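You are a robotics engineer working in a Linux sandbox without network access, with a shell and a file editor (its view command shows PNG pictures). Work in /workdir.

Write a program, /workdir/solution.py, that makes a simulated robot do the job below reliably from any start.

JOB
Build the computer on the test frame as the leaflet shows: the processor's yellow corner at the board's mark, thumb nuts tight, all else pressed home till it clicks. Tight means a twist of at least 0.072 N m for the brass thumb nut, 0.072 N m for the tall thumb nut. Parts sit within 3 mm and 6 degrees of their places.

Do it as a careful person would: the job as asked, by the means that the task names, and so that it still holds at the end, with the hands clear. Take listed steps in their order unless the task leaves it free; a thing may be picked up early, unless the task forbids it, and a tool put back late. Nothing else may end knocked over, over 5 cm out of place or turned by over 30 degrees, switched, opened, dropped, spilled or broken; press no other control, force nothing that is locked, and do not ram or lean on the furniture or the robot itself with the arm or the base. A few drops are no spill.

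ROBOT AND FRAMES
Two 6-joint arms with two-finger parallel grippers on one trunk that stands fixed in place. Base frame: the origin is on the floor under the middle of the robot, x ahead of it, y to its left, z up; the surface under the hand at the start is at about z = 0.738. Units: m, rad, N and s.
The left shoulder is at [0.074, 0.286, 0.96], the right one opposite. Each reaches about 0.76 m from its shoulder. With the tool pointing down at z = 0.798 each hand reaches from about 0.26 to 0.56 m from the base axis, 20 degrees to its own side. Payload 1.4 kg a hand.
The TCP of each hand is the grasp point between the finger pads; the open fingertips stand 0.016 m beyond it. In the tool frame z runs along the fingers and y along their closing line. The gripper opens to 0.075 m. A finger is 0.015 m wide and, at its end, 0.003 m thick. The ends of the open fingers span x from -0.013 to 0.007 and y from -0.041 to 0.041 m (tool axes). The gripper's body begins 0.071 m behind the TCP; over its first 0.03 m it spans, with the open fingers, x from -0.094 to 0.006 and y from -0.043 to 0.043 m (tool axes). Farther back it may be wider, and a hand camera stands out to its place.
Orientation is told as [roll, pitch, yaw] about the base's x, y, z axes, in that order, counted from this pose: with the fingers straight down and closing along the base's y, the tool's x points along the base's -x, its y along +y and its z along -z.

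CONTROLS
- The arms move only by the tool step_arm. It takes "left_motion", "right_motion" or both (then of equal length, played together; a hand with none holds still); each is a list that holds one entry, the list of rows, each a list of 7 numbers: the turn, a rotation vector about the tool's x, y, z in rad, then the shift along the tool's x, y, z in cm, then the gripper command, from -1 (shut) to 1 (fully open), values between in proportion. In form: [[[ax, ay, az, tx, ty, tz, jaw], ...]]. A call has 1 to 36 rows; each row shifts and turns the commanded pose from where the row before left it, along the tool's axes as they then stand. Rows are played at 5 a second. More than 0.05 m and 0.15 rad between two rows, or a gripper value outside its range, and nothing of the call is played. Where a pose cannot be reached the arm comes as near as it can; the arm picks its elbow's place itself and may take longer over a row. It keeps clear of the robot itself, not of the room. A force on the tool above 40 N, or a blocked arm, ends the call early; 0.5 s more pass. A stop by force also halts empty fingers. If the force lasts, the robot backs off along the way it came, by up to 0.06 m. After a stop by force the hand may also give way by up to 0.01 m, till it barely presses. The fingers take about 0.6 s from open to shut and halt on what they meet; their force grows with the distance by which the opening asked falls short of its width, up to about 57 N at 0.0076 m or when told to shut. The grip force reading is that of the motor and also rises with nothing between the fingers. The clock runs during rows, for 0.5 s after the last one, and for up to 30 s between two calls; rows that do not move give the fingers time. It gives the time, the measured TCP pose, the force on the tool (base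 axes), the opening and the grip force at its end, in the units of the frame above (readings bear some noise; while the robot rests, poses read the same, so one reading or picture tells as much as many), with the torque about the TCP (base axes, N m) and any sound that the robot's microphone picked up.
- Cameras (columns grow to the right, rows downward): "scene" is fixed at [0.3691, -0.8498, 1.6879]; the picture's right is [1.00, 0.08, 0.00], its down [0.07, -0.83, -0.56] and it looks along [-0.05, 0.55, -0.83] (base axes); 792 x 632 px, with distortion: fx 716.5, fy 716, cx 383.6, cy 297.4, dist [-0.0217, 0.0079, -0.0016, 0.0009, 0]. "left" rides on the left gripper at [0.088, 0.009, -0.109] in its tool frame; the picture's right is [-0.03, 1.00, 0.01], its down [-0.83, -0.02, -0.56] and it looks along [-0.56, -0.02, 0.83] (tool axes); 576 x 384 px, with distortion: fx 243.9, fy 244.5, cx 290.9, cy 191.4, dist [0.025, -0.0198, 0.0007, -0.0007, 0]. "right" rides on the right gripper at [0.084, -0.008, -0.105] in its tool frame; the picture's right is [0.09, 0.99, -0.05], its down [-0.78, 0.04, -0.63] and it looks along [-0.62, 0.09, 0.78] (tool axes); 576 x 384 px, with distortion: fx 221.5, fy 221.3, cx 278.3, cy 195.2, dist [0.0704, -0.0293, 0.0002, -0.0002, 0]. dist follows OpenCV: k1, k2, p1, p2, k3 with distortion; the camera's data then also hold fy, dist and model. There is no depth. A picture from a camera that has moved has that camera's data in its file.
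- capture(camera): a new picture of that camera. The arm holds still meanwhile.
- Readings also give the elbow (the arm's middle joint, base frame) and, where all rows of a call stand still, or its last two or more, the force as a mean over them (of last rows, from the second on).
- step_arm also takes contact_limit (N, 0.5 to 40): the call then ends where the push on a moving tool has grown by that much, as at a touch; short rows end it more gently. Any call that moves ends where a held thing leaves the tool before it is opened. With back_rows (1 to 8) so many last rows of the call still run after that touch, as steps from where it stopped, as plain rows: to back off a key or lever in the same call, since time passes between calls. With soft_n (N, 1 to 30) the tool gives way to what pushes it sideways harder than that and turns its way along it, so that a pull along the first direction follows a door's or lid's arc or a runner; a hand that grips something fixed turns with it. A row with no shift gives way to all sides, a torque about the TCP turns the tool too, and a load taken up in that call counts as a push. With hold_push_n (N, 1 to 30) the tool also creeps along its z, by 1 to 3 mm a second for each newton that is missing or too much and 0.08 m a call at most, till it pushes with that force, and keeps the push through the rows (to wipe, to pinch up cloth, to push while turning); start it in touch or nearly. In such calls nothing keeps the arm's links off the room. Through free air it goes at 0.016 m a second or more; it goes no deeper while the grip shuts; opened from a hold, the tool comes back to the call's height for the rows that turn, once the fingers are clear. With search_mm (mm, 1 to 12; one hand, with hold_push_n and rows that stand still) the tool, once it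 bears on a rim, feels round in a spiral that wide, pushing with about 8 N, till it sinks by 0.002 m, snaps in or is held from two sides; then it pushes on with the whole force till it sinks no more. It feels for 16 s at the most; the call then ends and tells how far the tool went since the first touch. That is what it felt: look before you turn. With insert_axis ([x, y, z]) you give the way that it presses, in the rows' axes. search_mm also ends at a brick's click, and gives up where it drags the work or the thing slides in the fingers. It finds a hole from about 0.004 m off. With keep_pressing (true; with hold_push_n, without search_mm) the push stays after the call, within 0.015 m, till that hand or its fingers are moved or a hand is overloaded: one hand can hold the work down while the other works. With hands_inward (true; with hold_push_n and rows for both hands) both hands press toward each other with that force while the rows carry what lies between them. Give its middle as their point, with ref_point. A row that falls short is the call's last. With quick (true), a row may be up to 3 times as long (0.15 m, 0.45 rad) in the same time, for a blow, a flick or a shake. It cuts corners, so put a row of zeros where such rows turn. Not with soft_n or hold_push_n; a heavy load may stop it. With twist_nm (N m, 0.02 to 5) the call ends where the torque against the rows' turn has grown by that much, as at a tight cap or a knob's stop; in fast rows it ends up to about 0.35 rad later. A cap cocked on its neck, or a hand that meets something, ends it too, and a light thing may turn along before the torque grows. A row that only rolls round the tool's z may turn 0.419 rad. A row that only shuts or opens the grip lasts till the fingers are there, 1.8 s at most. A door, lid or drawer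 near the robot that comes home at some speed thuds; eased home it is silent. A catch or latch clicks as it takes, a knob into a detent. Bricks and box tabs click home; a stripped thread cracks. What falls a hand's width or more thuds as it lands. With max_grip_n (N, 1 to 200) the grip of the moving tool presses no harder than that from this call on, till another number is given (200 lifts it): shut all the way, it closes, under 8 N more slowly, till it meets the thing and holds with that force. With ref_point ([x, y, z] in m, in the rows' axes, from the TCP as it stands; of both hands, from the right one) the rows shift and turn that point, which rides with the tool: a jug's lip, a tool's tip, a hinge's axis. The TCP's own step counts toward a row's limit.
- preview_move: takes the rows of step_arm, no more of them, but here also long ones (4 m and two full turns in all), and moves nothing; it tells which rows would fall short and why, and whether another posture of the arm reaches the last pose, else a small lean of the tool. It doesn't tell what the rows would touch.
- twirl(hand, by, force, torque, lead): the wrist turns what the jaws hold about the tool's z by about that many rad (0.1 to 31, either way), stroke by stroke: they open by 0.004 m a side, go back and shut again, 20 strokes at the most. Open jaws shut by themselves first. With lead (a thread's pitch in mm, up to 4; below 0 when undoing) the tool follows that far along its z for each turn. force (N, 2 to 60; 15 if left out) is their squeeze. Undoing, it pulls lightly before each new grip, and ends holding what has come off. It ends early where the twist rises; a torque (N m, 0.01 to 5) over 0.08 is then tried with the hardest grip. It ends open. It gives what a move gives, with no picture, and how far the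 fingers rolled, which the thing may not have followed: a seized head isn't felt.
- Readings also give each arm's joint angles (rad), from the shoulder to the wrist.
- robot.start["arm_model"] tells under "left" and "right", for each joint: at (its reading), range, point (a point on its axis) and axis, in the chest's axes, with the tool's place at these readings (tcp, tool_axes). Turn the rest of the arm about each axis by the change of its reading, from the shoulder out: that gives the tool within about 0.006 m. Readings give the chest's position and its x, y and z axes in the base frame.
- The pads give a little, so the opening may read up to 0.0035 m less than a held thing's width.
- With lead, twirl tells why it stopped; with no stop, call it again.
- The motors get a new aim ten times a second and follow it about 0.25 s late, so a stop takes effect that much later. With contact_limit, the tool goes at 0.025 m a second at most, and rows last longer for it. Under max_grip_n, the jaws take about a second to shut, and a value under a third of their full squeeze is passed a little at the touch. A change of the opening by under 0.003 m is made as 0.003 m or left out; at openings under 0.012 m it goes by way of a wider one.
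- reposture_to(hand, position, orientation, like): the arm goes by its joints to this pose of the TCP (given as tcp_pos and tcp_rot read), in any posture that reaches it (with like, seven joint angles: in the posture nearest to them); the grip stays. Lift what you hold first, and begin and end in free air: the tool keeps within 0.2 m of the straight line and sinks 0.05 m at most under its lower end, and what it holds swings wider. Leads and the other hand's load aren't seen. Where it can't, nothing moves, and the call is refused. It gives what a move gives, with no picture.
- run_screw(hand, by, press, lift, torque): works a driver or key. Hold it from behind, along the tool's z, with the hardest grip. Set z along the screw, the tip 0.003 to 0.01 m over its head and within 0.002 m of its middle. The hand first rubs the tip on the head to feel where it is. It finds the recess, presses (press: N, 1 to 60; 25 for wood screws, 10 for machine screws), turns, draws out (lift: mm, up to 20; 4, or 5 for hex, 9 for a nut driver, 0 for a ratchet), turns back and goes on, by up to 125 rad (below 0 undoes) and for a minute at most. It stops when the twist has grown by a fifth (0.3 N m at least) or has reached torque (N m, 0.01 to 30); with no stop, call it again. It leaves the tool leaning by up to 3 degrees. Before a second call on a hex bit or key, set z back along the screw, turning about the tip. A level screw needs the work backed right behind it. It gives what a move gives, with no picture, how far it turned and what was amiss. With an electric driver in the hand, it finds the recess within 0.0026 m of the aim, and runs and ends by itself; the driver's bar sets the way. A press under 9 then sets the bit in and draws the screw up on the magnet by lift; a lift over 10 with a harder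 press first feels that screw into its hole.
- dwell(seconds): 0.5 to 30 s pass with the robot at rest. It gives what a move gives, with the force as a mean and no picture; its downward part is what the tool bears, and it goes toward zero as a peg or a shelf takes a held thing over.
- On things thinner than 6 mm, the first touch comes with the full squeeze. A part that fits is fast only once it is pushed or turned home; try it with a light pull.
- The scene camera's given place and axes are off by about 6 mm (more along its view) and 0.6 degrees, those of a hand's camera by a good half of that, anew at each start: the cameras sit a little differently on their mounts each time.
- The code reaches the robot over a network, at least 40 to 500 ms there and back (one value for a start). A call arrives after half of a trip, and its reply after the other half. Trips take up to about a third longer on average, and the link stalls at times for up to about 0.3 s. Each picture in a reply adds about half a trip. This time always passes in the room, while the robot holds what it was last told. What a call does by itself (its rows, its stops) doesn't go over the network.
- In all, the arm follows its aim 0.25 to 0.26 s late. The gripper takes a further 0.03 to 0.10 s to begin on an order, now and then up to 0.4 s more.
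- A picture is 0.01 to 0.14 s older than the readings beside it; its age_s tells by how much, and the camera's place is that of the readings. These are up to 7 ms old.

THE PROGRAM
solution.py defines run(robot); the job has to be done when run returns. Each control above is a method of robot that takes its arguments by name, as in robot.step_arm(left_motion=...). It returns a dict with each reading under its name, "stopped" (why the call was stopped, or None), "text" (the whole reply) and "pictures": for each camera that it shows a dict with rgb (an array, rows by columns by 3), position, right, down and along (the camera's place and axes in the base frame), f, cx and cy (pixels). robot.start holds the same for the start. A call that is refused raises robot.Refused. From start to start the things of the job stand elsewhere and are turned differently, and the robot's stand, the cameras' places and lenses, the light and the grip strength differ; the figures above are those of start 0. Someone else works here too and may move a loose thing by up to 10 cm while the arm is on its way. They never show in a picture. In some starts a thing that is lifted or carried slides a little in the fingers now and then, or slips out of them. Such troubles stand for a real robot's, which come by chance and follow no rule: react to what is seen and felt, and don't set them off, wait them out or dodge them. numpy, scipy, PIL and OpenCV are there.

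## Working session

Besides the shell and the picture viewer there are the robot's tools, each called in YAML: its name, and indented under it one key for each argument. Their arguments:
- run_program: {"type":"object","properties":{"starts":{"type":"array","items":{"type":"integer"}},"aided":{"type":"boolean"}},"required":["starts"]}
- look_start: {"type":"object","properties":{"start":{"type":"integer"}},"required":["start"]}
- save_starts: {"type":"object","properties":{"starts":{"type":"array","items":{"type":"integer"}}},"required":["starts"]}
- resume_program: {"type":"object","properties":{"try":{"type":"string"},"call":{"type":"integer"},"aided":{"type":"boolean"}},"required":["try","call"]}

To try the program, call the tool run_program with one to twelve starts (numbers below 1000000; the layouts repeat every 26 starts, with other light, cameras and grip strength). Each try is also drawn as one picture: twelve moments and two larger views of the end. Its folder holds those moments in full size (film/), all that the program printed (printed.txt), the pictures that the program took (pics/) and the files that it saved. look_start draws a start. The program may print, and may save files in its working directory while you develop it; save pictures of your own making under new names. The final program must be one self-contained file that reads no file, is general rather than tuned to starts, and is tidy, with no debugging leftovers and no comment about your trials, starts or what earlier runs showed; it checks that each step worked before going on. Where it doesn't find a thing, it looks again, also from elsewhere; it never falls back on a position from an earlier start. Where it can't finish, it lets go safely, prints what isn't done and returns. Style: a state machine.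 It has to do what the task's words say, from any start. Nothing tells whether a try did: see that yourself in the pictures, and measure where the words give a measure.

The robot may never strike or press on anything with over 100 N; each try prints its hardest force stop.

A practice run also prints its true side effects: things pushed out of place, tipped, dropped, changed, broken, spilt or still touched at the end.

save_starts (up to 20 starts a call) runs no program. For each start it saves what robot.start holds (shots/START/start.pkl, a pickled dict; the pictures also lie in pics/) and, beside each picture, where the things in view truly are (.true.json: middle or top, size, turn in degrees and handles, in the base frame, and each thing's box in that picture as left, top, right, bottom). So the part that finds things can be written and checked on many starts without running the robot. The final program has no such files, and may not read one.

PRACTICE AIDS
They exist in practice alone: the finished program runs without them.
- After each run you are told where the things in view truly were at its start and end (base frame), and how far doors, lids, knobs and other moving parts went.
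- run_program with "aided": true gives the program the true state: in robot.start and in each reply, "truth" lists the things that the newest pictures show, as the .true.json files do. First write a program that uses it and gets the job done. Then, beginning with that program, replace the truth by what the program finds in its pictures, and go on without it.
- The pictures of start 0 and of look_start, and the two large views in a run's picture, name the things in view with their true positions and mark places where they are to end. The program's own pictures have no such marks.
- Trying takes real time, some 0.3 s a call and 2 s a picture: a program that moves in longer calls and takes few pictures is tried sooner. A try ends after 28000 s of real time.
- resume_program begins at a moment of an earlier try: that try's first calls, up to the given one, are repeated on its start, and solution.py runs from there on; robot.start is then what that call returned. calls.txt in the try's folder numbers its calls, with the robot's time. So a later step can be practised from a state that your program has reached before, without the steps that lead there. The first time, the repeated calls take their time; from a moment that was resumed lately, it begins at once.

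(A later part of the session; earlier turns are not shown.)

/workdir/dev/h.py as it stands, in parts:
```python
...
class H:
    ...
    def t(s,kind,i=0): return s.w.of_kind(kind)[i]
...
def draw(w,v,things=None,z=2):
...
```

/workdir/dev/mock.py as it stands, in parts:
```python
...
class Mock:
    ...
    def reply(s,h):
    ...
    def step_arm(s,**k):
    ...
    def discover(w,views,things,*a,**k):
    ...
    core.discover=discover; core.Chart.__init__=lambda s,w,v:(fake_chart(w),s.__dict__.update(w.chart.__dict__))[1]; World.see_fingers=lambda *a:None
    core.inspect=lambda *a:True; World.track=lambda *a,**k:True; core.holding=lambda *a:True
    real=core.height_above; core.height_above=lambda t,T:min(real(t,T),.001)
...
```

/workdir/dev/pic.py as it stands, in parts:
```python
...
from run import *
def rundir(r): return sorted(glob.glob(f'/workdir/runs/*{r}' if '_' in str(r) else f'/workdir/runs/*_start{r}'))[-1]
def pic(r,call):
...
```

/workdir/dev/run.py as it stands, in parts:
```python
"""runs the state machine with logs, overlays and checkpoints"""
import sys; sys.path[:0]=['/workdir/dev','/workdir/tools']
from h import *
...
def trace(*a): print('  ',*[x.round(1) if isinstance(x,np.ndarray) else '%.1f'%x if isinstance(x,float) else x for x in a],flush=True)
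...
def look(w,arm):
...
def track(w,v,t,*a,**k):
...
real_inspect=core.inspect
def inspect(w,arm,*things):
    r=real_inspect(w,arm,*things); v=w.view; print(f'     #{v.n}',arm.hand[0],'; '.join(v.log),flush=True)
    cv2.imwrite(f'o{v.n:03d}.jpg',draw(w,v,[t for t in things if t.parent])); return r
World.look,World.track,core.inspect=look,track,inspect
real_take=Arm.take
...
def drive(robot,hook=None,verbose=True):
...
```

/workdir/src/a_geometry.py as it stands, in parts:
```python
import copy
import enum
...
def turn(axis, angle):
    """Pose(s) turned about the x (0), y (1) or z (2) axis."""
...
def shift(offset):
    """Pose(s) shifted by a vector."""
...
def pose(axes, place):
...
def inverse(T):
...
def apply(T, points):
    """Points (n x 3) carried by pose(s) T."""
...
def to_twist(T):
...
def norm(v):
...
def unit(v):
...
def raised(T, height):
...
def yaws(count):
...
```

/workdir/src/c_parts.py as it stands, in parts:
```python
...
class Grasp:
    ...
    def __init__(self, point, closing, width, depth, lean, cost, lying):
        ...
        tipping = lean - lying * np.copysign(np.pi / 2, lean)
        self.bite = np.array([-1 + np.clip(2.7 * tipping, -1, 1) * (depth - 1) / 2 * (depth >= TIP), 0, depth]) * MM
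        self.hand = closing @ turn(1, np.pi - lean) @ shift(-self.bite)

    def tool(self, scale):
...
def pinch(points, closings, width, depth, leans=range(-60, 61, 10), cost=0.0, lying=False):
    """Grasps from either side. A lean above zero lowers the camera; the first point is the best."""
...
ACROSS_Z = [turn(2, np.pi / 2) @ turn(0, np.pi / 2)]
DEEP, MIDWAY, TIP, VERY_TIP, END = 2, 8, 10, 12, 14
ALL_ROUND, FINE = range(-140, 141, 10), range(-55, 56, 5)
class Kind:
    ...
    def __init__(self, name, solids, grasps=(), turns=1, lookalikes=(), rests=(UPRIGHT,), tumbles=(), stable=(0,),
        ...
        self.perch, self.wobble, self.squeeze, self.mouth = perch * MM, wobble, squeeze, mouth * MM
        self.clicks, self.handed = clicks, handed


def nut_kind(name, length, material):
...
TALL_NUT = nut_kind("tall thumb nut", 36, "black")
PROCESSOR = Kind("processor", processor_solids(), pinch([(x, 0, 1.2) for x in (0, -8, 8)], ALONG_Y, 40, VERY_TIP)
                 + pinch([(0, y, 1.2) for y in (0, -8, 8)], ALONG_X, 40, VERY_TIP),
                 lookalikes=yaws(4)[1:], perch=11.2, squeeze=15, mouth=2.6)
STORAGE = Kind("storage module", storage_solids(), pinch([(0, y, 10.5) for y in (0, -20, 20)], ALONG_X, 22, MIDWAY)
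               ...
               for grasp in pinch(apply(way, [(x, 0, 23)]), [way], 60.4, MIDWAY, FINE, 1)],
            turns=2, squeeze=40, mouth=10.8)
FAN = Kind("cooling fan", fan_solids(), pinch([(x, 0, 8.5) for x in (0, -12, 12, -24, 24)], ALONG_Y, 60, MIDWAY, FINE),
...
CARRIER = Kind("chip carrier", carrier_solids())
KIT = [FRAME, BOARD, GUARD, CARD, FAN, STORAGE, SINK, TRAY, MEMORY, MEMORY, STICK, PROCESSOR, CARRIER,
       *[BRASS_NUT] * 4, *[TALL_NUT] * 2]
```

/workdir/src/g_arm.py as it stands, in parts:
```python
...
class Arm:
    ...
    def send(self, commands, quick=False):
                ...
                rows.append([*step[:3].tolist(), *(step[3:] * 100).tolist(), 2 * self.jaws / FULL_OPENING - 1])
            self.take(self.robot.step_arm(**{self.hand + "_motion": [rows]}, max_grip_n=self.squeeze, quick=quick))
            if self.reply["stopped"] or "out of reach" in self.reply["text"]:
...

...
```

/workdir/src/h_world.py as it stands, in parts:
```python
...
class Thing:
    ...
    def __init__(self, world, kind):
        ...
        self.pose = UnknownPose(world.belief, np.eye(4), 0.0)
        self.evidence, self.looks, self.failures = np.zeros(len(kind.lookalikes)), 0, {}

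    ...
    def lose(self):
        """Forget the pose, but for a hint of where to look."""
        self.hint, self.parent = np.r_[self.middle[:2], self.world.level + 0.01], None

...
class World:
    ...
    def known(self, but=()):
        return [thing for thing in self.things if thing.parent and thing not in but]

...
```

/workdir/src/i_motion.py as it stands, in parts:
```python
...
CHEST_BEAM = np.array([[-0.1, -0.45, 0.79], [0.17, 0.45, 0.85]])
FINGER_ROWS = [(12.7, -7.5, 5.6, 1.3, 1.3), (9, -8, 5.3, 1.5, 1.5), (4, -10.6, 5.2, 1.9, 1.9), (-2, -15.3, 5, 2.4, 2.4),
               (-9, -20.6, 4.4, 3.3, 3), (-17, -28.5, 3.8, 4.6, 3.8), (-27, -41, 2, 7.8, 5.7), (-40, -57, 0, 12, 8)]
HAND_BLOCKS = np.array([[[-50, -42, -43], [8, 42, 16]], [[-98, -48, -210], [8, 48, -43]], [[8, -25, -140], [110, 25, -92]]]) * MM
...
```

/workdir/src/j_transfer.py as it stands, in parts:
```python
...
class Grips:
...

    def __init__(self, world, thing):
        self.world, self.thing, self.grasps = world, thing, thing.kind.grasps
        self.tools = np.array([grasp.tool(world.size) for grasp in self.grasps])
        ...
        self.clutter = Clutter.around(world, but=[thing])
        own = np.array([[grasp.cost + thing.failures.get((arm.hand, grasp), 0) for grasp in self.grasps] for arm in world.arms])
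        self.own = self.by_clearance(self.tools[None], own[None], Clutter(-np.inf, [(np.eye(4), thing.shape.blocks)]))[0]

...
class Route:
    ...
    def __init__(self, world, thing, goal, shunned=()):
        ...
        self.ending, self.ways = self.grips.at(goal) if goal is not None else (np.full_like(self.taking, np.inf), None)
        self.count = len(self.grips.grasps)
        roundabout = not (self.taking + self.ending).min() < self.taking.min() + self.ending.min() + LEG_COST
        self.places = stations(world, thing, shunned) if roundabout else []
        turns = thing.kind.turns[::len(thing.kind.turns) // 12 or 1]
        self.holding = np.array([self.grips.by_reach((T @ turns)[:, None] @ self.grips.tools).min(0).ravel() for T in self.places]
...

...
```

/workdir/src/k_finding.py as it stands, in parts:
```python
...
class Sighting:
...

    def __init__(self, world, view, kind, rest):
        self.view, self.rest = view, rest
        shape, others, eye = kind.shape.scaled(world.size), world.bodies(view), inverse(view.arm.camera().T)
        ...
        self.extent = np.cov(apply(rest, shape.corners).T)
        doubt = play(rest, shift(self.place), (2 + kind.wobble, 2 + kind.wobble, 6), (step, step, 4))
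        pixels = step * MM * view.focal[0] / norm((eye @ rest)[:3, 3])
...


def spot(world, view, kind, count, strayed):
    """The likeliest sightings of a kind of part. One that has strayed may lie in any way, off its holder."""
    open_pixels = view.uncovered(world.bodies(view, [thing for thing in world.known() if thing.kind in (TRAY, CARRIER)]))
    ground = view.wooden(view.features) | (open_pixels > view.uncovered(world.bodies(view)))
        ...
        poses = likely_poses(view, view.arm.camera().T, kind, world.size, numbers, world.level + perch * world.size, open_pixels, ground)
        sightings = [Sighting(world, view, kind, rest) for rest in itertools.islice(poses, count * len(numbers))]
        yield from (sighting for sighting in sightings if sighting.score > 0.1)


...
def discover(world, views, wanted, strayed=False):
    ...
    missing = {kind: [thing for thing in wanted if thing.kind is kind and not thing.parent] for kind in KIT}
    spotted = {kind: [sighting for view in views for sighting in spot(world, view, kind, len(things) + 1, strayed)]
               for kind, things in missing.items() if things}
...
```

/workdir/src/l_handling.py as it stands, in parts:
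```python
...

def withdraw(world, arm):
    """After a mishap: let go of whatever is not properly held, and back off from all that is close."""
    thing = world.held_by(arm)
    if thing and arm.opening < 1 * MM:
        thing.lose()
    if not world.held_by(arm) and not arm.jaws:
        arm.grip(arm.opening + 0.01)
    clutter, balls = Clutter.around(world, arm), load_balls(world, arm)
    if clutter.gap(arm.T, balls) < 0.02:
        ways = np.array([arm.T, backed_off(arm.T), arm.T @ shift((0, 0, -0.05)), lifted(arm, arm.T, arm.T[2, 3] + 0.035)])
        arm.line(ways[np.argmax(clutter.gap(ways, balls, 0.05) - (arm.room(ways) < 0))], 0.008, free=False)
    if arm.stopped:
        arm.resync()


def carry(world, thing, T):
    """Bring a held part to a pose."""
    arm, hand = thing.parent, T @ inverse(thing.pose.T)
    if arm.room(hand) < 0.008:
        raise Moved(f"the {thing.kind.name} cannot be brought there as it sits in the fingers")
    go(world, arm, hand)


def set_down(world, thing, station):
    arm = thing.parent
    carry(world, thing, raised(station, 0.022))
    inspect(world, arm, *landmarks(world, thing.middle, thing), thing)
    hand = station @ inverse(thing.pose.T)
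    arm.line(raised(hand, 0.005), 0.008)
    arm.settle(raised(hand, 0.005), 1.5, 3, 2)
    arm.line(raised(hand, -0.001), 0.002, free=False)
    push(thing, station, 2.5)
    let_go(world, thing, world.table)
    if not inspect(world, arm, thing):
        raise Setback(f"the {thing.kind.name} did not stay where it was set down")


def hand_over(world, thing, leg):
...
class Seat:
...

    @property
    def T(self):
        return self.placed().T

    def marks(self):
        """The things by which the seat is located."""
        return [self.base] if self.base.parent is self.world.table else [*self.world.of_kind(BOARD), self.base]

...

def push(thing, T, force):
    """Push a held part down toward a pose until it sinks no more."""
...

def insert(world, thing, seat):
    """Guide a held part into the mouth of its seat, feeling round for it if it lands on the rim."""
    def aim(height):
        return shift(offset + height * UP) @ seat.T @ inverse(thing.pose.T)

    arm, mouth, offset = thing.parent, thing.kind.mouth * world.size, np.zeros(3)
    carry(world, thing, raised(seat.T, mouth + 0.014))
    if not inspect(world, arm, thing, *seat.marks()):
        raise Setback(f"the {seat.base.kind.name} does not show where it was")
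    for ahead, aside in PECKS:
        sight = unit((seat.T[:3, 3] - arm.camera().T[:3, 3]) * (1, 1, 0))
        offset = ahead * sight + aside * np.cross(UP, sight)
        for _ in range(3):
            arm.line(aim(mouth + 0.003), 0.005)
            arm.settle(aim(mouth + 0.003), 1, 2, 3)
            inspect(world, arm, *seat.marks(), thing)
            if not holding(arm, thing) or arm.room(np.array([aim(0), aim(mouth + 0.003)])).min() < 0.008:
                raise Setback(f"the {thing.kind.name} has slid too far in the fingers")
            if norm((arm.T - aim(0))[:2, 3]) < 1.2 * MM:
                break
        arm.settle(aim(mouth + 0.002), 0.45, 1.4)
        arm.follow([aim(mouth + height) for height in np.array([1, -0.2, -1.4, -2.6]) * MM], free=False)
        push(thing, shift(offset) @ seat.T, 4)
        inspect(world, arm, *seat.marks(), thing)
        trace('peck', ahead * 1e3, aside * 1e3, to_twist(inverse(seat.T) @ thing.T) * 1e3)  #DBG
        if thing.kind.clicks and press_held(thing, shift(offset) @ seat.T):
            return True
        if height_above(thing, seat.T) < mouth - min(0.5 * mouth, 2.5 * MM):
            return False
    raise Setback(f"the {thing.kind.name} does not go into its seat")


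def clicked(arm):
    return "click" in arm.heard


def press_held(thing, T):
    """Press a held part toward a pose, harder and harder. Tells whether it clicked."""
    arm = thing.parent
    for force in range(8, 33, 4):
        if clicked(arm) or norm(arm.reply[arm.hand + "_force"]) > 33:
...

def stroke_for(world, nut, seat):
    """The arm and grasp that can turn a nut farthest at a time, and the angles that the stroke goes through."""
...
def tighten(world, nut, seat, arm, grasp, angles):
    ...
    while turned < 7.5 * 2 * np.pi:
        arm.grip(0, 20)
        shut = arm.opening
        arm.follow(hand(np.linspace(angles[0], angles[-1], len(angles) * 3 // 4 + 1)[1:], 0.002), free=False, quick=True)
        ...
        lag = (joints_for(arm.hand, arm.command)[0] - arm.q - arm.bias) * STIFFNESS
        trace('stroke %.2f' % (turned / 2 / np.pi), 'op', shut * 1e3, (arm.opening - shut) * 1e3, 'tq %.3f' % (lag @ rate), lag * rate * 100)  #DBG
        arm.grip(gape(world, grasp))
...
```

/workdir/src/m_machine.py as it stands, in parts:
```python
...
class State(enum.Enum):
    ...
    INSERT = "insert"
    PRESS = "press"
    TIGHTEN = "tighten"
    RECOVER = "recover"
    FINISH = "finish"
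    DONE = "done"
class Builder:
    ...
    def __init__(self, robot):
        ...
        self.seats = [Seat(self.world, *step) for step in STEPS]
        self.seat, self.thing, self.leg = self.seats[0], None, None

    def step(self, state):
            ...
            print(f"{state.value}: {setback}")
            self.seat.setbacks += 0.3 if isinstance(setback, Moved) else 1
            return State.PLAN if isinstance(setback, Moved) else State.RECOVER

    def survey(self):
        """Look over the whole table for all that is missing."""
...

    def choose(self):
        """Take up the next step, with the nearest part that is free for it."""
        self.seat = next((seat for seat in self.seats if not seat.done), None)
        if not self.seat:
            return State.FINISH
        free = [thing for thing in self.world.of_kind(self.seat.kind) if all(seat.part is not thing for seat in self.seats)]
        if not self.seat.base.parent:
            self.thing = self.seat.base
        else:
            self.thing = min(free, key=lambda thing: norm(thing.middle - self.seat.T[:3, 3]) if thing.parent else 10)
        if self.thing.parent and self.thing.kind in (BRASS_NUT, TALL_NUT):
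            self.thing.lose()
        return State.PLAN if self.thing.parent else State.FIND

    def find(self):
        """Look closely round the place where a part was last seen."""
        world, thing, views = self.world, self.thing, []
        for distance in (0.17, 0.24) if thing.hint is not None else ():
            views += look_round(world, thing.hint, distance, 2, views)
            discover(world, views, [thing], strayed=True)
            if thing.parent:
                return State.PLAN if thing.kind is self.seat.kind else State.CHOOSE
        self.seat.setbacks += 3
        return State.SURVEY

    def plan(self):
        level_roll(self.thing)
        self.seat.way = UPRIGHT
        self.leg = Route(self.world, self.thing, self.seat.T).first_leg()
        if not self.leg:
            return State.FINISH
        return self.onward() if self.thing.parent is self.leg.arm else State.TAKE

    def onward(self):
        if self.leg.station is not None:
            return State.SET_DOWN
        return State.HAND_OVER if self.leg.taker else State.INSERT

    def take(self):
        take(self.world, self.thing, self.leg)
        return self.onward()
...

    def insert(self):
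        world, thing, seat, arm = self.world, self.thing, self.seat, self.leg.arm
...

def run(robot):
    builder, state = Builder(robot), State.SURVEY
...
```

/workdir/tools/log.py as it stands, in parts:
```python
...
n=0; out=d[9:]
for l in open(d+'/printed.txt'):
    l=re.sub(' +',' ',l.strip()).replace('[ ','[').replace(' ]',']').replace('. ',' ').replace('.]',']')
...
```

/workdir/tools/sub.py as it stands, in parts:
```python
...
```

```bash
cd /workdir && cat > /tmp/e.py <<'E'
import sys,re; sys.path[:0]=['/workdir/tools']
from sub import sub
sub('c','DEEP, MIDWAY, TIP, VERY_TIP, END = 2, 8, 10, 12, 14','DEEP, MIDWAY, TIP, VERY_TIP, END = 4, 10, 12, 14, 16')
sub('c','np.array([-1 + np.clip(2.7 * tipping, -1, 1) * (depth - 1) / 2 * (depth >= TIP), 0, depth]) * MM','np.array([np.clip(2.7 * tipping, -1, 1) * (depth - 3) / 2 * (depth >= TIP) - 0.5, 0, depth]) * MM')
sub('i','''FINGER_ROWS = [(12.7, -7.5, 5.6, 1.3, 1.3), (9, -8, 5.3, 1.5, 1.5), (4, -10.6, 5.2, 1.9, 1.9), (-2, -15.3, 5, 2.4, 2.4),
               (-9, -20.6, 4.4, 3.3, 3), (-17, -28.5, 3.8, 4.6, 3.8), (-27, -41, 2, 7.8, 5.7), (-40, -57, 0, 12, 8)]''','''FINGER_ROWS = [(14.7, -5.8, 5.3, 1.3, 1.3), (11, -7.5, 5.3, 1.5, 1.5), (5, -10.6, 5.2, 1.9, 1.9), (-1, -15.3, 5, 2.4, 2.4),
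               (-8, -20.6, 4.4, 3.3, 3), (-16, -28.5, 3.8, 4.6, 3.8), (-26, -41, 2, 7.8, 5.7), (-39, -57, 0, 12, 8)]''')
sub('c','[(x, 0, 1.2) for','[(x, 0, 1.4) for'); sub('c','[(0, y, 1.2) for','[(0, y, 1.4) for')
# kinds
sub('c','''        self.clicks, self.handed = clicks, handed
''','''        self.clicks, self.handed = clicks, handed
        self.presses = pinch([(0, 0, self.shape.high[2] / MM)], yaws(24)[:12], 0, END, range(-30, 61, 10))
''')
sub('c','perch=11.2, squeeze=15, mouth=2.6)','perch=11.2, squeeze=15, mouth=2.6, clicks=False)')
sub('c','turns=2, squeeze=40, mouth=10.8)','turns=2, squeeze=40, mouth=10.8, clicks=False)')
sub('c','KIT = [FRAME','NUTS = (BRASS_NUT, TALL_NUT)\nKIT = [FRAME')
sub('j','''    def __init__(self, world, thing):
        self.world, self.thing, self.grasps = world, thing, thing.kind.grasps''','''    def __init__(self, world, thing, grasps=None):
        self.world, self.thing, self.grasps = world, thing, grasps or thing.kind.grasps''')
sub('j','''        self.count = len(self.grips.grasps)
''','''        self.count = len(self.grips.grasps)
        if isinstance(thing.parent, Arm) and thing.failures.get((thing.parent.hand, thing.grasp), 0) >= 2:
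            self.ending[self.taking == 0] += 4 * LEG_COST
''')
# world
sub('h','''        self.hint, self.parent = np.r_[self.middle[:2], self.world.level + 0.01], None''','''        self.hint, self.parent = self.T, None''')
sub('h','''    @property
    def shape(self):''','''    @property
    def found(self):
        return self.parent.found if isinstance(self.parent, Thing) else self.parent is not None

    @property
    def shape(self):''')
sub('h','if thing.parent and thing not in but]','if thing.found and thing not in but]')
# finding
sub('k','''    def __init__(self, world, view, kind, rest):
        self.view, self.rest = view, rest''','''    def __init__(self, world, view, kind, rest, wobble):
        self.view, self.rest, self.wobble = view, rest, wobble''')
sub('k','(2 + kind.wobble, 2 + kind.wobble, 6)','(2 + wobble, 2 + wobble, 6)')
sub('k','[Sighting(world, view, kind, rest) for','[Sighting(world, view, kind, rest, kind.wobble) for')
sub('k','''def spot(world, view, kind, count, strayed):
    """The likeliest sightings of a kind of part. One that has strayed may lie in any way, off its holder."""
''','''def spot(world, view, things, strayed):
    """The likeliest sightings of parts of one kind. One that has strayed may lie in any way, off its holder,
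    or askew on top of other things."""
    kind, count = things[0].kind, len(things) + 1
    for thing in things:
        if thing.hint is not None and apply(thing.hint, thing.shape.corners)[:, 2].min() > world.level + 0.015:
            yield Sighting(world, view, kind, thing.hint, 8)
''')
sub('k','''        sightings = [Sighting(world, view, kind, rest, kind.wobble) for rest in itertools.islice(poses, count * len(numbers))]
        yield from (sighting for sighting in sightings if sighting.score > 0.1)''','''        for rest in itertools.islice(poses, count * len(numbers)):
            yield Sighting(world, view, kind, rest, kind.wobble)''')
sub('k','for sighting in spot(world, view, kind, len(things) + 1, strayed)]','for sighting in spot(world, view, things, strayed) if sighting.score > 0.1]')
# arm
sub('g','''            self.take(self.robot.step_arm(**{self.hand + "_motion": [rows]}, max_grip_n=self.squeeze, quick=quick))''','''            self.take(self.robot.step_arm(**{self.hand + "_motion": [rows]}, max_grip_n=self.squeeze, quick=quick))''')
s=open('src/l_handling.py').read()
a=s.index('def withdraw('); b=s.index('def carry(')
s=s[:a]+'''def withdraw(world, arm):
    """After a mishap: note if a part has been dropped, and back off from all that is close."""
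    thing = world.held_by(arm)
    arm.grip(arm.jaws, arm.squeeze)
    if thing and arm.opening < 0.5 * MM:
        thing.lose()
    if not world.held_by(arm) and not arm.jaws:
        arm.grip(arm.opening + 0.01)
    clutter, balls = Clutter.around(world, arm), load_balls(world, arm)
    if clutter.gap(arm.T, balls) < 0.02:
        ways = np.array([arm.T, backed_off(arm.T), arm.T @ shift((0, 0, -0.05)), lifted(arm, arm.T, arm.T[2, 3] + 0.035)])
        ways = ways[3:] if world.held_by(arm) else ways
        arm.line(ways[np.argmax(clutter.gap(ways, balls, 0.05) - (arm.room(ways) < 0))], 0.008, free=False)
    if arm.stopped:
        arm.resync()


def discard(world, thing):
    """Lay a part on a free bit of table, however it sits in the fingers."""
    arm, spots = thing.parent, free_spots(world, thing)
    hands = (yaws(12)[:, None] @ turn(1, np.pi - np.array([0, 0.35, 0.7]))).reshape(-1, 4, 4)
    balls = load_balls(world, arm)
    lowest = (apply(hands, balls[:, :3])[..., 2] - balls[:, 3]).min(1)
    hands = (shift(spots)[:, None] @ shift(-np.outer(lowest + 0.008, UP)) @ hands).reshape(-1, 4, 4)
    hands = hands[np.minimum(arm.room(hands), arm.room(raised(hands, 0.04))) > 0.05]
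    hands = hands[Clutter.around(world, but=[thing]).gap(raised(hands, 0.01), balls) > 0.008]
    if not len(hands):
        raise Setback(f"no room to lay the {thing.kind.name} down")
    hand = hands[norm(arm.angles(hands) - arm.q).argmin()]
    go(world, arm, raised(hand, 0.04))
    arm.line(hand, 0.005, free=False)
    thing.lose()
    arm.grip(arm.opening + 0.015)
    arm.line(raised(hand, 0.04), 0.008)


'''+s[b:]
a=s.index('def insert('); b=s.index('def stroke_for(')
s=s[:a]+'''def insert(world, thing, seat):
    """Guide a held part into the mouth of its seat, feeling round for it if it lands on the rim."""
    def aim(height):
        return shift(offset + height * UP) @ seat.T @ inverse(thing.pose.T)

    def sight():
        view = world.look(arm)
        for one in [*seat.marks(), thing]:
            if world.track(view, one) is False and one is seat.marks()[0]:
                raise Setback(f"the {one.kind.name} does not show where it was")
        if not holding(arm, thing) or arm.room(np.array([aim(0), aim(mouth + 0.003)])).min() < 0.008:
            raise Setback(f"the {thing.kind.name} has slid too far in the fingers")
        logged(world, arm, [*seat.marks(), thing])  #DBG

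    arm, mouth, offset = thing.parent, thing.kind.mouth * world.size, np.zeros(3)
    carry(world, thing, raised(seat.T, mouth + 0.014))
    sight()
    for ahead, aside in PECKS:
        forward = unit((seat.T[:3, 3] - arm.camera().T[:3, 3]) * (1, 1, 0))
        offset = ahead * forward + aside * np.cross(UP, forward)
        for _ in range(3):
            arm.line(aim(mouth + 0.003), 0.005)
            arm.settle(aim(mouth + 0.003), 1, 2, 3)
            sight()
            if norm((arm.T - aim(0))[:2, 3]) < 2 * MM:
                break
        arm.settle(aim(mouth + 0.002), 0.45, 1.4)
        arm.follow([aim(mouth + height) for height in np.array([1, -0.2, -1.4, -2.6]) * MM], free=False)
        push(thing, shift(offset) @ seat.T, 4)
        sight()
        trace('peck', ahead * 1e3, aside * 1e3, to_twist(inverse(seat.T) @ thing.T) * 1e3)  #DBG
        if clicked(arm) or height_above(thing, seat.T) < max(mouth - 2 * MM, 1.9 * MM):
            return
    raise Setback(f"the {thing.kind.name} does not go into its seat")


def clicked(arm):
    return "snap" in arm.heard or "click" in arm.heard


def press(arm, hand, point):
    """With the hand about a pose, press down on a point, harder and harder. Tells whether it clicked."""
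    start = arm.T[2, 3]
    for force in (8, 13, 18, 22, 26, 29, 32, 35):
        if clicked(arm) or norm(arm.reply[arm.hand + "_force"]) > 35 or arm.T[2, 3] < min(start, hand[2, 3]) - 0.005:
            break
        bear_down(arm, hand, point, force)
        trace('press', force, (arm.T - hand)[:3, 3] * 1e3, arm.reply[arm.hand + "_force"])  #DBG
    bear_down(arm, hand, point, 0.5)
    return clicked(arm)


def press_with_fingertips(world, thing):
    """Press on the middle of a part that stands in the mouth of its seat. Tells whether it clicked."""
    def aim():
        return thing.T @ ways[a, g] @ thing.kind.presses[g].tool(world.size)

    costs, ways = Grips(world, thing, thing.kind.presses).at(thing.T)
    if not np.isfinite(costs.min()):
        raise Setback(f"no fingertip reaches the top of the {thing.kind.name}")
    a, g = np.unravel_index(costs.argmin(), costs.shape)
    arm = world.arms[a]
    arm.jaws, arm.heard = 0.001, ""
    go(world, arm, raised(aim(), 0.022))
    inspect(world, arm, *landmarks(world, thing.middle, thing), thing)
    arm.line(raised(aim(), 0.003), 0.006)
    arm.settle(raised(aim(), 0.003), 0.7, 1.5)
    arm.line(raised(aim(), -0.002), 0.0015, free=False)
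    home = press(arm, aim(), apply(aim(), thing.kind.presses[g].bite[None])[0])
    arm.line(raised(aim(), 0.022), 0.008)
    return home


def sits(world, thing, seat, arm, slack):
    """Whether a part is seen at its seat, or up to some height above it: from where a hand is, or else from elsewhere."""
    directions = []
    for attempt in range(3):
        arm = observe(world, thing.middle, 0.16, directions, 0.7) if attempt else arm
        directions.append(unit(thing.middle - arm.camera().T[:3, 3]))
        seen = inspect(world, arm, *seat.marks(), thing)
        miss = to_twist(inverse(seat.T) @ thing.T)
        trace('sits', miss * 1e3)  #DBG
        tilt = norm(miss[:2]) if thing.kind in NUTS else norm(miss[:3])
        if seen and norm(miss[3:5]) < 1.8 * MM and miss[5] < slack + 1.1 * MM and tilt < 0.02 + 0.8 * MM / thing.shape.radius:
            return True
    return False


'''+s[b:]
a=s.index('def push('); b=s.index('def insert(')
s=s[:a]+'''def bear_down(arm, hand, point, force):
    """With the hand straight above or below a pose, push down at a point until it sinks no more."""
    for _ in range(5):
        height = arm.T[2, 3]
        arm.exert([raised(hand, height - hand[2, 3])], [-force * UP], point)
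        if arm.T[2, 3] > height - 0.4 * MM:
            return


def push(thing, T, force):
    bear_down(thing.parent, T @ inverse(thing.pose.T), T[:3, 3], force)


'''+s[b:]
s=s.replace("arm.grip(0, 20)\n","arm.grip(0, SQ[0])\n").replace("'tq %.3f' % (lag @ rate), lag * rate * 100)","'tq %.3f' % (lag @ rate), 'j6 %.3f' % (lag * rate)[5])")
open('src/l_handling.py','w').write(s)

s=open('src/m_machine.py').read()
s=s.replace('''    PRESS = "press"
''','''    PRESS = "press"
''').replace('''    RECOVER = "recover"
''','''    CHECK = "check"
    RECOVER = "recover"
''')
a=s.index('    def choose('); b=s.index('def run(')
s=s[:a]+'''    def choose(self):
        """Take up the next step, with the nearest part that is free for it."""
        self.seat = seat = next((seat for seat in self.seats if not seat.done), None)
        if not seat:
            return State.FINISH
        free = [thing for thing in self.world.of_kind(seat.kind) if all(other.part is not thing for other in self.seats)]
        if not seat.base.found:
            self.thing = seat.marks()[0]
            return State.FIND
        if seat.part:
            self.thing = seat.part
            return State.CHECK
        self.thing = min(free, key=lambda thing: (not thing.found, not isinstance(thing.parent, Arm), thing.hint is None and not thing.found,
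                                                  thing.found and norm(thing.middle - seat.T[:3, 3])))
        if self.thing.parent is self.world.table and seat.kind in NUTS:
            self.thing.lose()
        return State.PLAN if self.thing.found else State.FIND

    def find(self):
        """Look closely round the place where a part was last seen."""
        world, thing, views = self.world, self.thing, []
        for distance in (0.16, 0.23) if thing.hint is not None else ():
            place = np.r_[apply(thing.hint, thing.shape.middle[None])[0, :2], world.level + 0.015]
            views += look_round(world, place, distance + thing.shape.radius, 2, views)
            discover(world, views, [thing], strayed=True)
            if thing.found:
                return State.PLAN if thing.kind is self.seat.kind else State.CHOOSE
        self.seat.setbacks += 3
        return State.SURVEY

    def plan(self):
        level_roll(self.thing)
        self.seat.way = UPRIGHT
        self.leg = Route(self.world, self.thing, self.seat.T).first_leg()
        if not self.leg:
            return State.FINISH
        return self.onward() if self.thing.parent is self.leg.arm else State.TAKE

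    def onward(self):
        if self.leg.station is not None:
            return State.SET_DOWN
        return State.HAND_OVER if self.leg.taker else State.INSERT

    def take(self):
        take(self.world, self.thing, self.leg)
        return self.onward()

    def set_down(self):
        set_down(self.world, self.thing, self.leg.station)
        return State.PLAN

    def hand_over(self):
        hand_over(self.world, self.thing, self.leg)
        return State.PLAN

    def insert(self):
        world, thing, seat, arm = self.world, self.thing, self.seat, self.leg.arm
        seat.way, arm.heard, self.arm = self.leg.way, "", arm
        insert(world, thing, seat)
        seat.fast = thing.kind not in NUTS
        if thing.kind.clicks:
            arm.grip(0)
            seat.fast = press(arm, arm.T, seat.T[:3, 3])
        seat.part = thing
        let_go(world, thing, seat.base)
        return State.CHECK

    def check(self):
        """See that the part is on its seat, and go on to make it fast if it is not yet."""
        world, thing, seat = self.world, self.thing, self.seat
        if not sits(world, thing, seat, self.arm, 0 if seat.fast else 0.6 * thing.kind.mouth):
            if not (seat.fast and thing.kind.clicks and norm((thing.T - seat.T)[:3, 3]) < 4 * MM):
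                seat.part = None
                raise Setback(f"the {thing.kind.name} does not sit on its seat")
        if not seat.fast:
            return State.TIGHTEN if thing.kind in NUTS else State.PRESS
        thing.attach(seat.base, seat.placed(), spread((0.1, 0.1, 0.3), 0.3))
        if thing.kind is BOARD:
            thing.attach(world.table)
            seat.base.attach(thing)
        seat.done = True
        return State.CHOOSE

    def press(self):
        self.seat.fast = press_with_fingertips(self.world, self.thing)
        self.seat.setbacks += 2
        return State.CHECK

    def tighten(self):
        stroke = stroke_for(self.world, self.thing, self.seat)
        trace('stroke', stroke[0].hand, stroke[1].lean / DEG, np.ptp(stroke[2]) / DEG)  #DBG
        self.arm = stroke[0]
        tighten(self.world, self.thing, self.seat, *stroke)
        self.seat.fast = True
        return State.CHECK

    def recover(self):
        """Get the hands clear, and see what has become of the work and of the part."""
        world, thing, work = self.world, self.thing, self.seat.marks()[0]
        for arm in sorted(world.arms, key=lambda arm: bool(world.held_by(arm))):
            withdraw(world, arm)
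        if not thing:
            return State.SURVEY
        if work.found and inspect(world, observe(world, work.middle, 0.26), work) is False:
            work.lose()
        if isinstance(thing.parent, Arm):
            thing.pose.loosen(thing.freedom())
            if not holding(thing.parent, thing) or not inspect(world, thing.parent, thing):
                discard(world, thing)
        elif thing.found and thing.kind is self.seat.kind and thing is not self.seat.part:
            thing.lose()
            return State.FIND if work.found else State.CHOOSE
        return State.CHOOSE

    def finish(self):
        return State.DONE


'''+s[b:]
s=s.replace("self.seat, self.thing, self.leg = self.seats[0], None, None","self.seat, self.thing, self.leg, self.arm = self.seats[0], None, None, None")
s=s.replace('''            self.seat.setbacks += 0.3 if isinstance(setback, Moved) else 1
''','''            self.seat.setbacks += 0.3 if isinstance(setback, Moved) else 1
            if state in (State.TAKE, State.INSERT, State.HAND_OVER) and not isinstance(setback, Moved):
                self.thing.failures[self.leg.arm.hand, self.leg.grasp] += 1
''')
open('src/m_machine.py','w').write(s)
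sub('h','np.zeros(len(kind.lookalikes)), 0, {}','np.zeros(len(kind.lookalikes)), 0, collections.Counter()')
sub('a','import copy','import collections\nimport copy')
sub('j','thing.failures.get((arm.hand, grasp), 0)','thing.failures[arm.hand, grasp]')
sub('j','thing.failures.get((thing.parent.hand, thing.grasp), 0)','thing.failures[thing.parent.hand, thing.grasp]')
sub('l','''        return [self.base] if self.base.parent is self.world.table else [*self.world.of_kind(BOARD), self.base]''','''        return [self.base] if self.base.kind in (FRAME, BOARD) else [*self.world.of_kind(BOARD), self.base]''')
sub('/workdir/dev/run.py','''def inspect(w,arm,*things):
    r=real_inspect(w,arm,*things); v=w.view; print(f'     #{v.n}',arm.hand[0],'; '.join(v.log),flush=True)
    cv2.imwrite(f'o{v.n:03d}.jpg',draw(w,v,[t for t in things if t.parent])); return r
''','''def logged(w,arm,things):
    v=w.view; print(f'     #{v.n}',arm.hand[0],'; '.join(v.log),flush=True)
    cv2.imwrite(f'o{v.n:03d}.jpg',draw(w,v,[t for t in things if t.found]))
def inspect(w,arm,*things):
    r=real_inspect(w,arm,*things); logged(w,arm,things); return r
core.logged=logged; core.SQ=[45]
''')
sub('/workdir/dev/mock.py','core.inspect=lambda *a:True;','core.inspect=core.logged=core.sits=core.clicked=lambda *a:True;')
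E
python /tmp/e.py; cat > solution.py <<'E'
import sys; sys.path[:0]=['/workdir/dev']
from run import *
def hook(b,state):
    if state is State.CHOOSE:
        for s in b.seats[1:5]+b.seats[8:10]: s.done=True
    if b.seat and (b.seat.setbacks>3 or state is State.FINISH) and not any(b.world.held_by(a) for a in b.world.arms) and not b.seat.done: b.seat.done=True; b.seat.setbacks=0; print('SKIP'); return State.CHOOSE
def run(robot): drive(robot,hook)
E
timeout 500 python dev/mock.py 6 | grep -v '^$' | tail -8
```

```text
@220 t360 real10 TAKE network card 5.1 R120[4,26,22]=L10[0,-4,34]=
@225 t370 real10 HAND_OVER network card 
@234 t394 real10 PLAN network card 
@234 t394 real10 INSERT network card 
@247 t417 real11 CHECK network card 
@247 t417 real11 CHOOSE  
@247 t417 real11 FINISH network card 
END @247 t417 real11 
```

run_program:
  starts: [6,11,16]
  aided: true

```text
start 6: the program ran to its end; ended at 2297 s after 1971 calls; force stops 0; side effects: tc board is still touched; tc chip is still touched; picture: runs/033_start6/film.png
truly, at the start (base frame, m): test frame middle [0.456, 0.007, 0.766], turned 38.0 degrees; mainboard middle [0.498, 0.291, 0.764], turned -114.0 degrees; processor middle [0.409, -0.463, 0.761], turned -84.0 degrees; heat sink middle [0.68, -0.316, 0.766], turned -75.0 degrees; brass thumb nut middle [0.338, 0.143, 0.755], turned -166.0 degrees; brass thumb nut middle [0.375, 0.195, 0.755], turned -108.0 degrees; brass thumb nut middle [0.367, 0.291, 0.755], turned 96.0 degrees; brass thumb nut middle [0.215, -0.322, 0.755], turned 112.0 degrees; storage module middle [0.282, -0.407, 0.756], turned 78.0 degrees; tall thumb nut middle [0.252, -0.331, 0.755], turned 63.0 degrees; tall thumb nut middle [0.532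, 0.425, 0.755], turned -149.0 degrees; cooling fan middle [0.37, -0.136, 0.756], turned -22.0 degrees; fan guard middle [0.281, -0.183, 0.754], turned -59.0 degrees; memory module middle [0.531, -0.258, 0.768], turned -108.0 degrees; memory module middle [0.561, -0.268, 0.768], turned 72.0 degrees; network card middle [0.418, -0.3, 0.753], turned 33.0 degrees
truly, at the end (base frame, m): test frame middle [0.46, 0.003, 0.766], turned 38.0 degrees; mainboard middle [0.46, 0.003, 0.788], turned 38.0 degrees; processor middle [0.452, 0.006, 0.782], turned 38.0 degrees; heat sink middle [0.68, -0.316, 0.766], turned -75.0 degrees; brass thumb nut middle [0.338, 0.143, 0.755], turned -166.0 degrees; brass thumb nut middle [0.375, 0.195, 0.755], turned -108.0 degrees; brass thumb nut middle [0.367, 0.291, 0.755], turned 96.0 degrees; brass thumb nut middle [0.215, -0.322, 0.755], turned 112.0 degrees; storage module middle [0.282, -0.407, 0.756], turned 78.0 degrees; tall thumb nut middle [0.252, -0.331, 0.755], turned 63.0 degrees; tall thumb nut middle [0.532, 0.425, 0.755], turned -149.0 degrees; cooling fan middle [0.37, -0.136, 0.756], turned -22.0 degrees; fan guard middle [0.281, -0.183, 0.754], turned -59.0 degrees; memory module middle [0.531, -0.258, 0.768], turned -108.0 degrees; memory module middle [0.561, -0.268, 0.768], turned 72.0 degrees; network card middle [0.418, -0.3, 0.753], turned 33.0 degrees

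start 11: the program ran to its end; ended at 2024 s after 1913 calls; force stops 0; side effects: the hand isn't clear of tc card; picture: runs/033_start11/film.png
truly, at the start (base frame, m): test frame middle [0.457, -0.063, 0.75], turned 164.0 degrees; mainboard middle [0.605, 0.188, 0.748], turned 175.0 degrees; processor middle [0.289, -0.25, 0.745], turned -82.0 degrees; heat sink middle [0.497, -0.576, 0.75], turned -90.0 degrees; brass thumb nut middle [0.336, 0.039, 0.739], turned -65.0 degrees; brass thumb nut middle [0.294, -0.407, 0.739], turned -142.0 degrees; brass thumb nut middle [0.451, 0.093, 0.739], turned -125.0 degrees; brass thumb nut middle [0.256, -0.319, 0.739], turned -102.0 degrees; storage module middle [0.424, -0.456, 0.74], turned 35.0 degrees; tall thumb nut middle [0.46, 0.268, 0.738], turned 145.0 degrees; tall thumb nut middle [0.363, 0.13, 0.738], turned -146.0 degrees; cooling fan middle [0.373, -0.363, 0.74], turned -53.0 degrees; fan guard middle [0.3, -0.509, 0.737], turned 171.0 degrees; memory module middle [0.518, -0.351, 0.752], turned 102.0 degrees; memory module middle [0.55, -0.344, 0.752], turned 102.0 degrees; network card middle [0.399, -0.219, 0.737], turned -142.0 degrees
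truly, at the end (base frame, m): test frame middle [0.453, -0.062, 0.75], turned 175.0 degrees; mainboard middle [0.453, -0.061, 0.773], turned 175.0 degrees; heat sink middle [0.456, -0.074, 0.784], turned -5.0 degrees; brass thumb nut middle [0.318, 0.034, 0.738], turned -167.0 degrees; brass thumb nut middle [0.294, -0.407, 0.739], turned -142.0 degrees; brass thumb nut middle [0.451, 0.093, 0.739], turned -125.0 degrees; brass thumb nut middle [0.256, -0.319, 0.739], turned -102.0 degrees; storage module middle [0.385, -0.071, 0.767], turned 175.0 degrees; tall thumb nut middle [0.46, 0.268, 0.738], turned 145.0 degrees; tall thumb nut middle [0.363, 0.13, 0.738], turned -146.0 degrees; cooling fan middle [0.456, -0.074, 0.803], turned -5.0 degrees; fan guard middle [0.456, -0.074, 0.81], turned -4.0 degrees; memory module middle [0.456, -0.026, 0.776], turned 175.0 degrees; memory module middle [0.458, -0.003, 0.776], turned 175.0 degrees; network card middle [0.523, -0.07, 0.783], turned 175.0 degrees; yellow boot stick middle [0.511, 0.172, 0.754], turned 2.0 degrees

start 16: the program ran to its end; ended at 1486 s after 1073 calls; force stops 0; side effects: none; picture: runs/033_start16/film.png
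truly, at the start (base frame, m): test frame middle [0.505, 0.079, 0.755], turned -109.0 degrees; mainboard middle [0.599, 0.394, 0.753], turned 113.0 degrees; processor middle [0.506, -0.54, 0.752], turned 94.0 degrees; heat sink middle [0.449, -0.127, 0.755], turned -17.0 degrees; brass thumb nut middle [0.346, 0.13, 0.744], turned -39.0 degrees; brass thumb nut middle [0.315, 0.177, 0.744], turned -137.0 degrees; brass thumb nut middle [0.46, 0.387, 0.744], turned 88.0 degrees; brass thumb nut middle [0.315, -0.179, 0.744], turned -25.0 degrees; storage module middle [0.352, -0.315, 0.745], turned -158.0 degrees; tall thumb nut middle [0.417, -0.202, 0.744], turned 18.0 degrees; tall thumb nut middle [0.39, 0.385, 0.744], turned 148.0 degrees; cooling fan middle [0.604, -0.356, 0.745], turned 79.0 degrees; fan guard middle [0.483, -0.373, 0.743], turned -40.0 degrees; memory module middle [0.59, -0.206, 0.757], turned 113.0 degrees; memory module middle [0.619, -0.194, 0.757], turned 113.0 degrees; network card middle [0.321, -0.1, 0.743], turned 91.0 degrees
truly, at the end (base frame, m): test frame middle [0.505, 0.079, 0.755], turned -109.0 degrees; mainboard middle [0.505, 0.079, 0.777], turned -109.0 degrees; heat sink middle [0.518, 0.08, 0.787], turned 71.0 degrees; brass thumb nut middle [0.346, 0.13, 0.744], turned -39.0 degrees; brass thumb nut middle [0.315, 0.177, 0.744], turned -137.0 degrees; brass thumb nut middle [0.46, 0.387, 0.744], turned 88.0 degrees; brass thumb nut middle [0.315, -0.179, 0.744], turned -25.0 degrees; storage module middle [0.499, 0.014, 0.771], turned -110.0 degrees; tall thumb nut middle [0.417, -0.202, 0.744], turned 18.0 degrees; tall thumb nut middle [0.39, 0.385, 0.744], turned 148.0 degrees; cooling fan middle [0.518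, 0.08, 0.805], turned 161.0 degrees; fan guard middle [0.518, 0.08, 0.813], turned 71.0 degrees; memory module middle [0.474, 0.09, 0.78], turned -109.0 degrees; memory module middle [0.453, 0.097, 0.78], turned -109.0 degrees; network card middle [0.53, 0.142, 0.786], turned -109.0 degrees; yellow boot stick middle [0.557, -0.272, 0.751], turned -178.0 degrees
```

```bash
cd /workdir && cat > tools/brief.py <<'E'
"""brief.py run... : one line per part"""
import sys,glob,re
for r in sys.argv[1:]:
    d=sorted(glob.glob(f'/workdir/runs/*{r}' if '_' in r else f'/workdir/runs/*_start{r}'))[-1]; out=d[14:]; last=None; pk=[]; F=0
    for l in open(d+'/printed.txt'):
        l=re.sub(' +',' ',l.strip())
        if not l or l[0]=='#': continue
        w=l.replace('[',' ').replace(']',' ').split()
        if w[0]=='peck': pk.append(w[-1].rstrip('.')); continue
        if pk: out+=' pk('+(','.join(pk) if len(pk)<7 else f'{len(pk)}x:'+','.join(pk[:3]+pk[-2:]))+')'; pk=[]
        if w[0]=='press': F=w[1]; continue
        m=re.match(r'@(\d+) t(\d+) real\d+ (\w+) ?([a-z ]*)(.*)',l)
        if m:
            if F: out+=f' F{F}'; F=0
            if m[3] in('CHOOSE','PLAN'): continue
            if m[4].strip()!=last: out+=f'\nt{m[2]} '+m[4][:6]+':'; last=m[4].strip()
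            out+=f' {m[3][:4]}@{m[1]}'+(' '+m[5] if m[5] else '')
        elif w[0]=='sits': x=list(map(float,w[1:])); out+=' s(%.0f°,%.1f,%.1f)'%((x[0]**2+x[1]**2)**.5*.0573,(x[3]**2+x[4]**2)**.5,x[5])
        elif w[0]=='!!': out+=' <'+l.split("[",1)[1][1:-2].replace('heard: ','')[:60]+'>'
        elif w[0]=='stroke' and 'op' in w: pass
        else: out+=' {'+l[:70]+'}'
    print(out[:5000])
E
python tools/brief.py 6 11 16
```

```text
033_start6
t0 : SURV@2 {scale 0.942 missing []}
t127 mainbo: TAKE@50 0.0 L0[0,74,21]= INSE@65 pk(10.5,20.1,2.5) CHEC@145 s(1°,1.0,0.4)
t246 proces: TAKE@146 0.2 R0[0,0,1]= INSE@156 pk(14x:2.9,2.9,2.9,2.8,2.9) {insert: the processor does not go into its seat} RECO@327 INSE@334 pk(14x:3,3,3,3.2,2.9) {insert: the processor does not go into its seat} RECO@478 INSE@485 pk(14x:3.1,3.1,3,3.1,3) {insert: the processor does not go into its seat} RECO@643 INSE@650 pk(14x:3,3,3,3.1,3.2) {insert: the processor does not go into its seat} RECO@799 INSE@806 pk(14x:3.2,3.2,3.2,3.2,3.2) {insert: the processor does not go into its seat} RECO@960 INSE@967 pk(14x:3.2,3.2,3.3,3.1,3.1) {insert: the processor does not go into its seat} RECO@1131 INSE@1138 pk(14x:3.2,3.2,3,3.2,3.1) {insert: the processor does not go into its seat} RECO@1283 INSE@1290 pk(14x:3.2,3.1,3.2,3.2,3) {insert: the processor does not go into its seat} RECO@1457 INSE@1464 pk(14x:3.1,3,3.2,3,3.1) {insert: the processor does not go into its seat} RECO@1627 INSE@1634 pk(14x:3.1,3.2,3.1,3.2,3.2) {insert: the processor does not go into its seat} RECO@1796 INSE@1803 pk(14x:3.2,3.1,3.1,3,3.2) {insert: the processor does not go into its seat} RECO@1971 {END @1971 t2297 real2081}
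033_start11
t0 : SURV@2 {scale 0.974 missing []}
t114 mainbo: TAKE@51 0.7 L30[0,74,21]= INSE@70 pk(6.3) CHEC@89 s(0°,1.6,1.1) s(0°,0.8,0.8)
t171 proces: TAKE@92 0.3 R0[0,0,1]= INSE@103 pk(1.1) CHEC@116 s(0°,0.3,0.7)
t205 storag: TAKE@117 0.0 R0[0,0,10]= INSE@132 pk(1) <snap> F18 CHEC@152 s(0°,0.5,-0.1)
t244 heat s: TAKE@153 0.1 R10[0,0,22]= INSE@172 pk(-0.6) CHEC@187 s(3°,2.3,0.5) s(1°,1.3,0.5)
t285 coolin: TAKE@190 0.8 R0[0,0,8]= INSE@200 pk(14x:7,8.6,9.2,8.9,8.9) {insert: the cooling fan does not go into its seat} RECO@439 INSE@446 pk(7x:7.6,7.8,9.1,11.4,10.5) {insert: the mainboard does not show where it was} RECO@626
t709 mainbo: FIND@633 {found [411. -86. 752.] up [-0. -0. 1.] w0.24 cinf}
t716 coolin: INSE@637 {insert: the mainboard does not show where it was} RECO@664 INSE@671 pk(10x:8.1,8.1,8.2,7.7,3.2) <snap> F22 CHEC@798 s(1°,1.7,1.0)
t920 fan gu: TAKE@799 0.0 R0[0,0,8]= INSE@813 pk(2.7) <snap> F22 CHEC@839 s(1°,1.3,1.1) s(1°,0.6,1.4) s(1°,0.1,0.9)
t976 memory: TAKE@844 4.2 R50[25,0,23]= INSE@862 pk(9x:8.7,6.4,4.5,7.2,3.6) <snap> F22 CHEC@986 s(0°,1.1,2.2) s(0°,0.2,2.4) s(0°,0.1,2.4) TAKE@991 1.0 R40[0,0,23]= INSE@1012 {insert: no clear way for the right hand} RECO@1012 INSE@1018 {insert: no clear way for the right hand} RECO@1019 HAND@1025 {hand_over: no clear way for the right hand} RECO@1026 HAND@1032 HAND@1049 INSE@1066 pk(7x:5.8,7.4,5.2,5.1,2.7) <snap> F26 CHEC@1163 s(0°,1.2,0.8)
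t1313 boot s: TAKE@1164 0.1 R10[0,0,33]= {take: the boot stick is not where it was} RECO@1166 FIND@1170 {found [ 464. -400. 740.] up [-0. -1. -0.] w0.46 cinf} TAKE@1174 6.1 R-90[0,0,14]=L20[0,0,37]= HAND@1189 INSE@1206 pk(14x:10.8,9.4,9.1,9.7,11.7) {insert: the boot stick does not go into its seat} RECO@1341 INSE@1348 pk(13x:9.5,11,10.1,11.1,2.1) F29 CHEC@1501 s(4°,4.8,3.2) s(6°,7.1,1.0) s(7°,6.4,1.2) {check: the boot stick does not sit on its seat} RECO@1507 FIND@1511 {found [463. -6. 784.] up [ 0. -0.1 1. ] w0.35 cinf} TAKE@1515 1.2 L20[0,0,37]= INSE@1532 pk(14x:8.8,11.2,10.3,11.5,11.6) {insert: the boot stick does not go into its seat} RECO@1673 INSE@1680 pk(14x:9.7,11,11.3,11.5,11.3) {insert: the boot stick does not go into its seat} RECO@1838 SET_@1845 {SKIP}
t1958 networ: TAKE@1853 5.2 R-90[4,26,22]=L50[0,-5,36]= HAND@1863 INSE@1883 pk(1.5) <snap> F22 CHEC@1912 s(1°,0.2,0.7) FINI@1913 {END @1913 t2024 real2430}
033_start16
t0 : SURV@2 {scale 0.930 missing []}
t122 mainbo: TAKE@50 9.4 L30[0,74,21]_L30[0,-36,6]= SET_@68 TAKE@78 5.8 L30[0,-36,6]= INSE@90 pk(1.8) CHEC@108 s(0°,0.6,0.8)
t203 proces: TAKE@109 0.8 R30[0,0,1]= INSE@123 pk(2) {insert: the processor has slid too far in the fingers} RECO@138 SET_@145 TAKE@155 1.4 L20[0,0,1]= INSE@174 pk(0.2) CHEC@190 s(2°,0.3,0.6)
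t334 storag: TAKE@191 0.3 R20[0,0,10]= INSE@202 pk(1.2) <snap> F26 CHEC@224 s(1°,0.8,-0.0)
t378 heat s: TAKE@225 0.6 R30[0,0,22]= INSE@238 pk(-0.3) CHEC@258 s(2°,1.9,0.3) s(1°,0.9,-0.1)
t422 coolin: TAKE@261 5.2 R15[0,0,8]_L15[0,0,8]= SET_@280 TAKE@289 1.2 L15[0,0,8]= INSE@309 pk(5.1,4.7,5.4,5.5,4.4,2.6) <snap> F18 CHEC@383 s(3°,0.4,-1.4) s(4°,3.3,1.2) s(4°,1.9,0.2)
t590 fan gu: TAKE@388 0.7 R30[0,0,8]= INSE@405 pk(10x:6.4,6.1,5.7,4.4,4.4) {insert: the fan guard has slid too far in the fingers} RECO@578 INSE@585 {insert: the fan guard has slid too far in the fingers} RECO@591 SET_@598 TAKE@609 0.4 L15[0,0,8]= INSE@621 pk(5.3,2.2) F35 CHEC@670 s(4°,0.6,1.4) s(3°,0.8,0.9) s(3°,0.4,1.6) {check: the fan guard does not sit on its seat} RECO@675 FIND@679 {found [516. 64. 817.] up [0. 0. 1.] w0.51 cinf} TAKE@683 0.2 L15[0,0,8]= INSE@699 pk(-0.5) F35 CHEC@731 s(0°,0.2,0.6) PRES@732 <snap> {SKIP} F22
t1042 memory: TAKE@752 4.1 R40[25,0,23]= INSE@768 pk(5.3,4.9,3.6) <snap> F22 CHEC@809 s(1°,0.3,1.8) s(0°,2.3,4.8) s(0°,0.7,3.2) TAKE@814 2.8 R40[0,0,23]=~7 INSE@833 pk(6.9,6.3,3.8) <snap> F26 CHEC@877 s(0°,1.6,1.1)
t1204 boot s: TAKE@878 0.4 R20[0,0,33]= {take: the boot stick is not where it was} RECO@880 FIND@884 {found [ 551. -302. 744.] up [-0. -1. 0.] w0.38 cinf} TAKE@892 2.4 R-50[0,0,37]= {take: the jaws stopped at 6.8 mm on the boot stick} RECO@906 FIND@912 {found [ 549. -296. 744.] up [ 0. -1. 0.] w0.51 cinf} TAKE@920 2.3 R-50[0,0,37]= {take: the jaws stopped at 6.5 mm on the boot stick} RECO@935 FIND@941 {SKIP}
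t1343 networ: TAKE@949 6.0 R-130[4,26,22]=L50[0,-5,36]= HAND@960 INSE@978 pk(7x:4.9,5.3,5,4.9,1.3) <snap> F22 CHEC@1070 s(1°,2.1,0.1) s(0°,0.5,0.4) FINI@1073 {END @1073 t1486 real1315}
```

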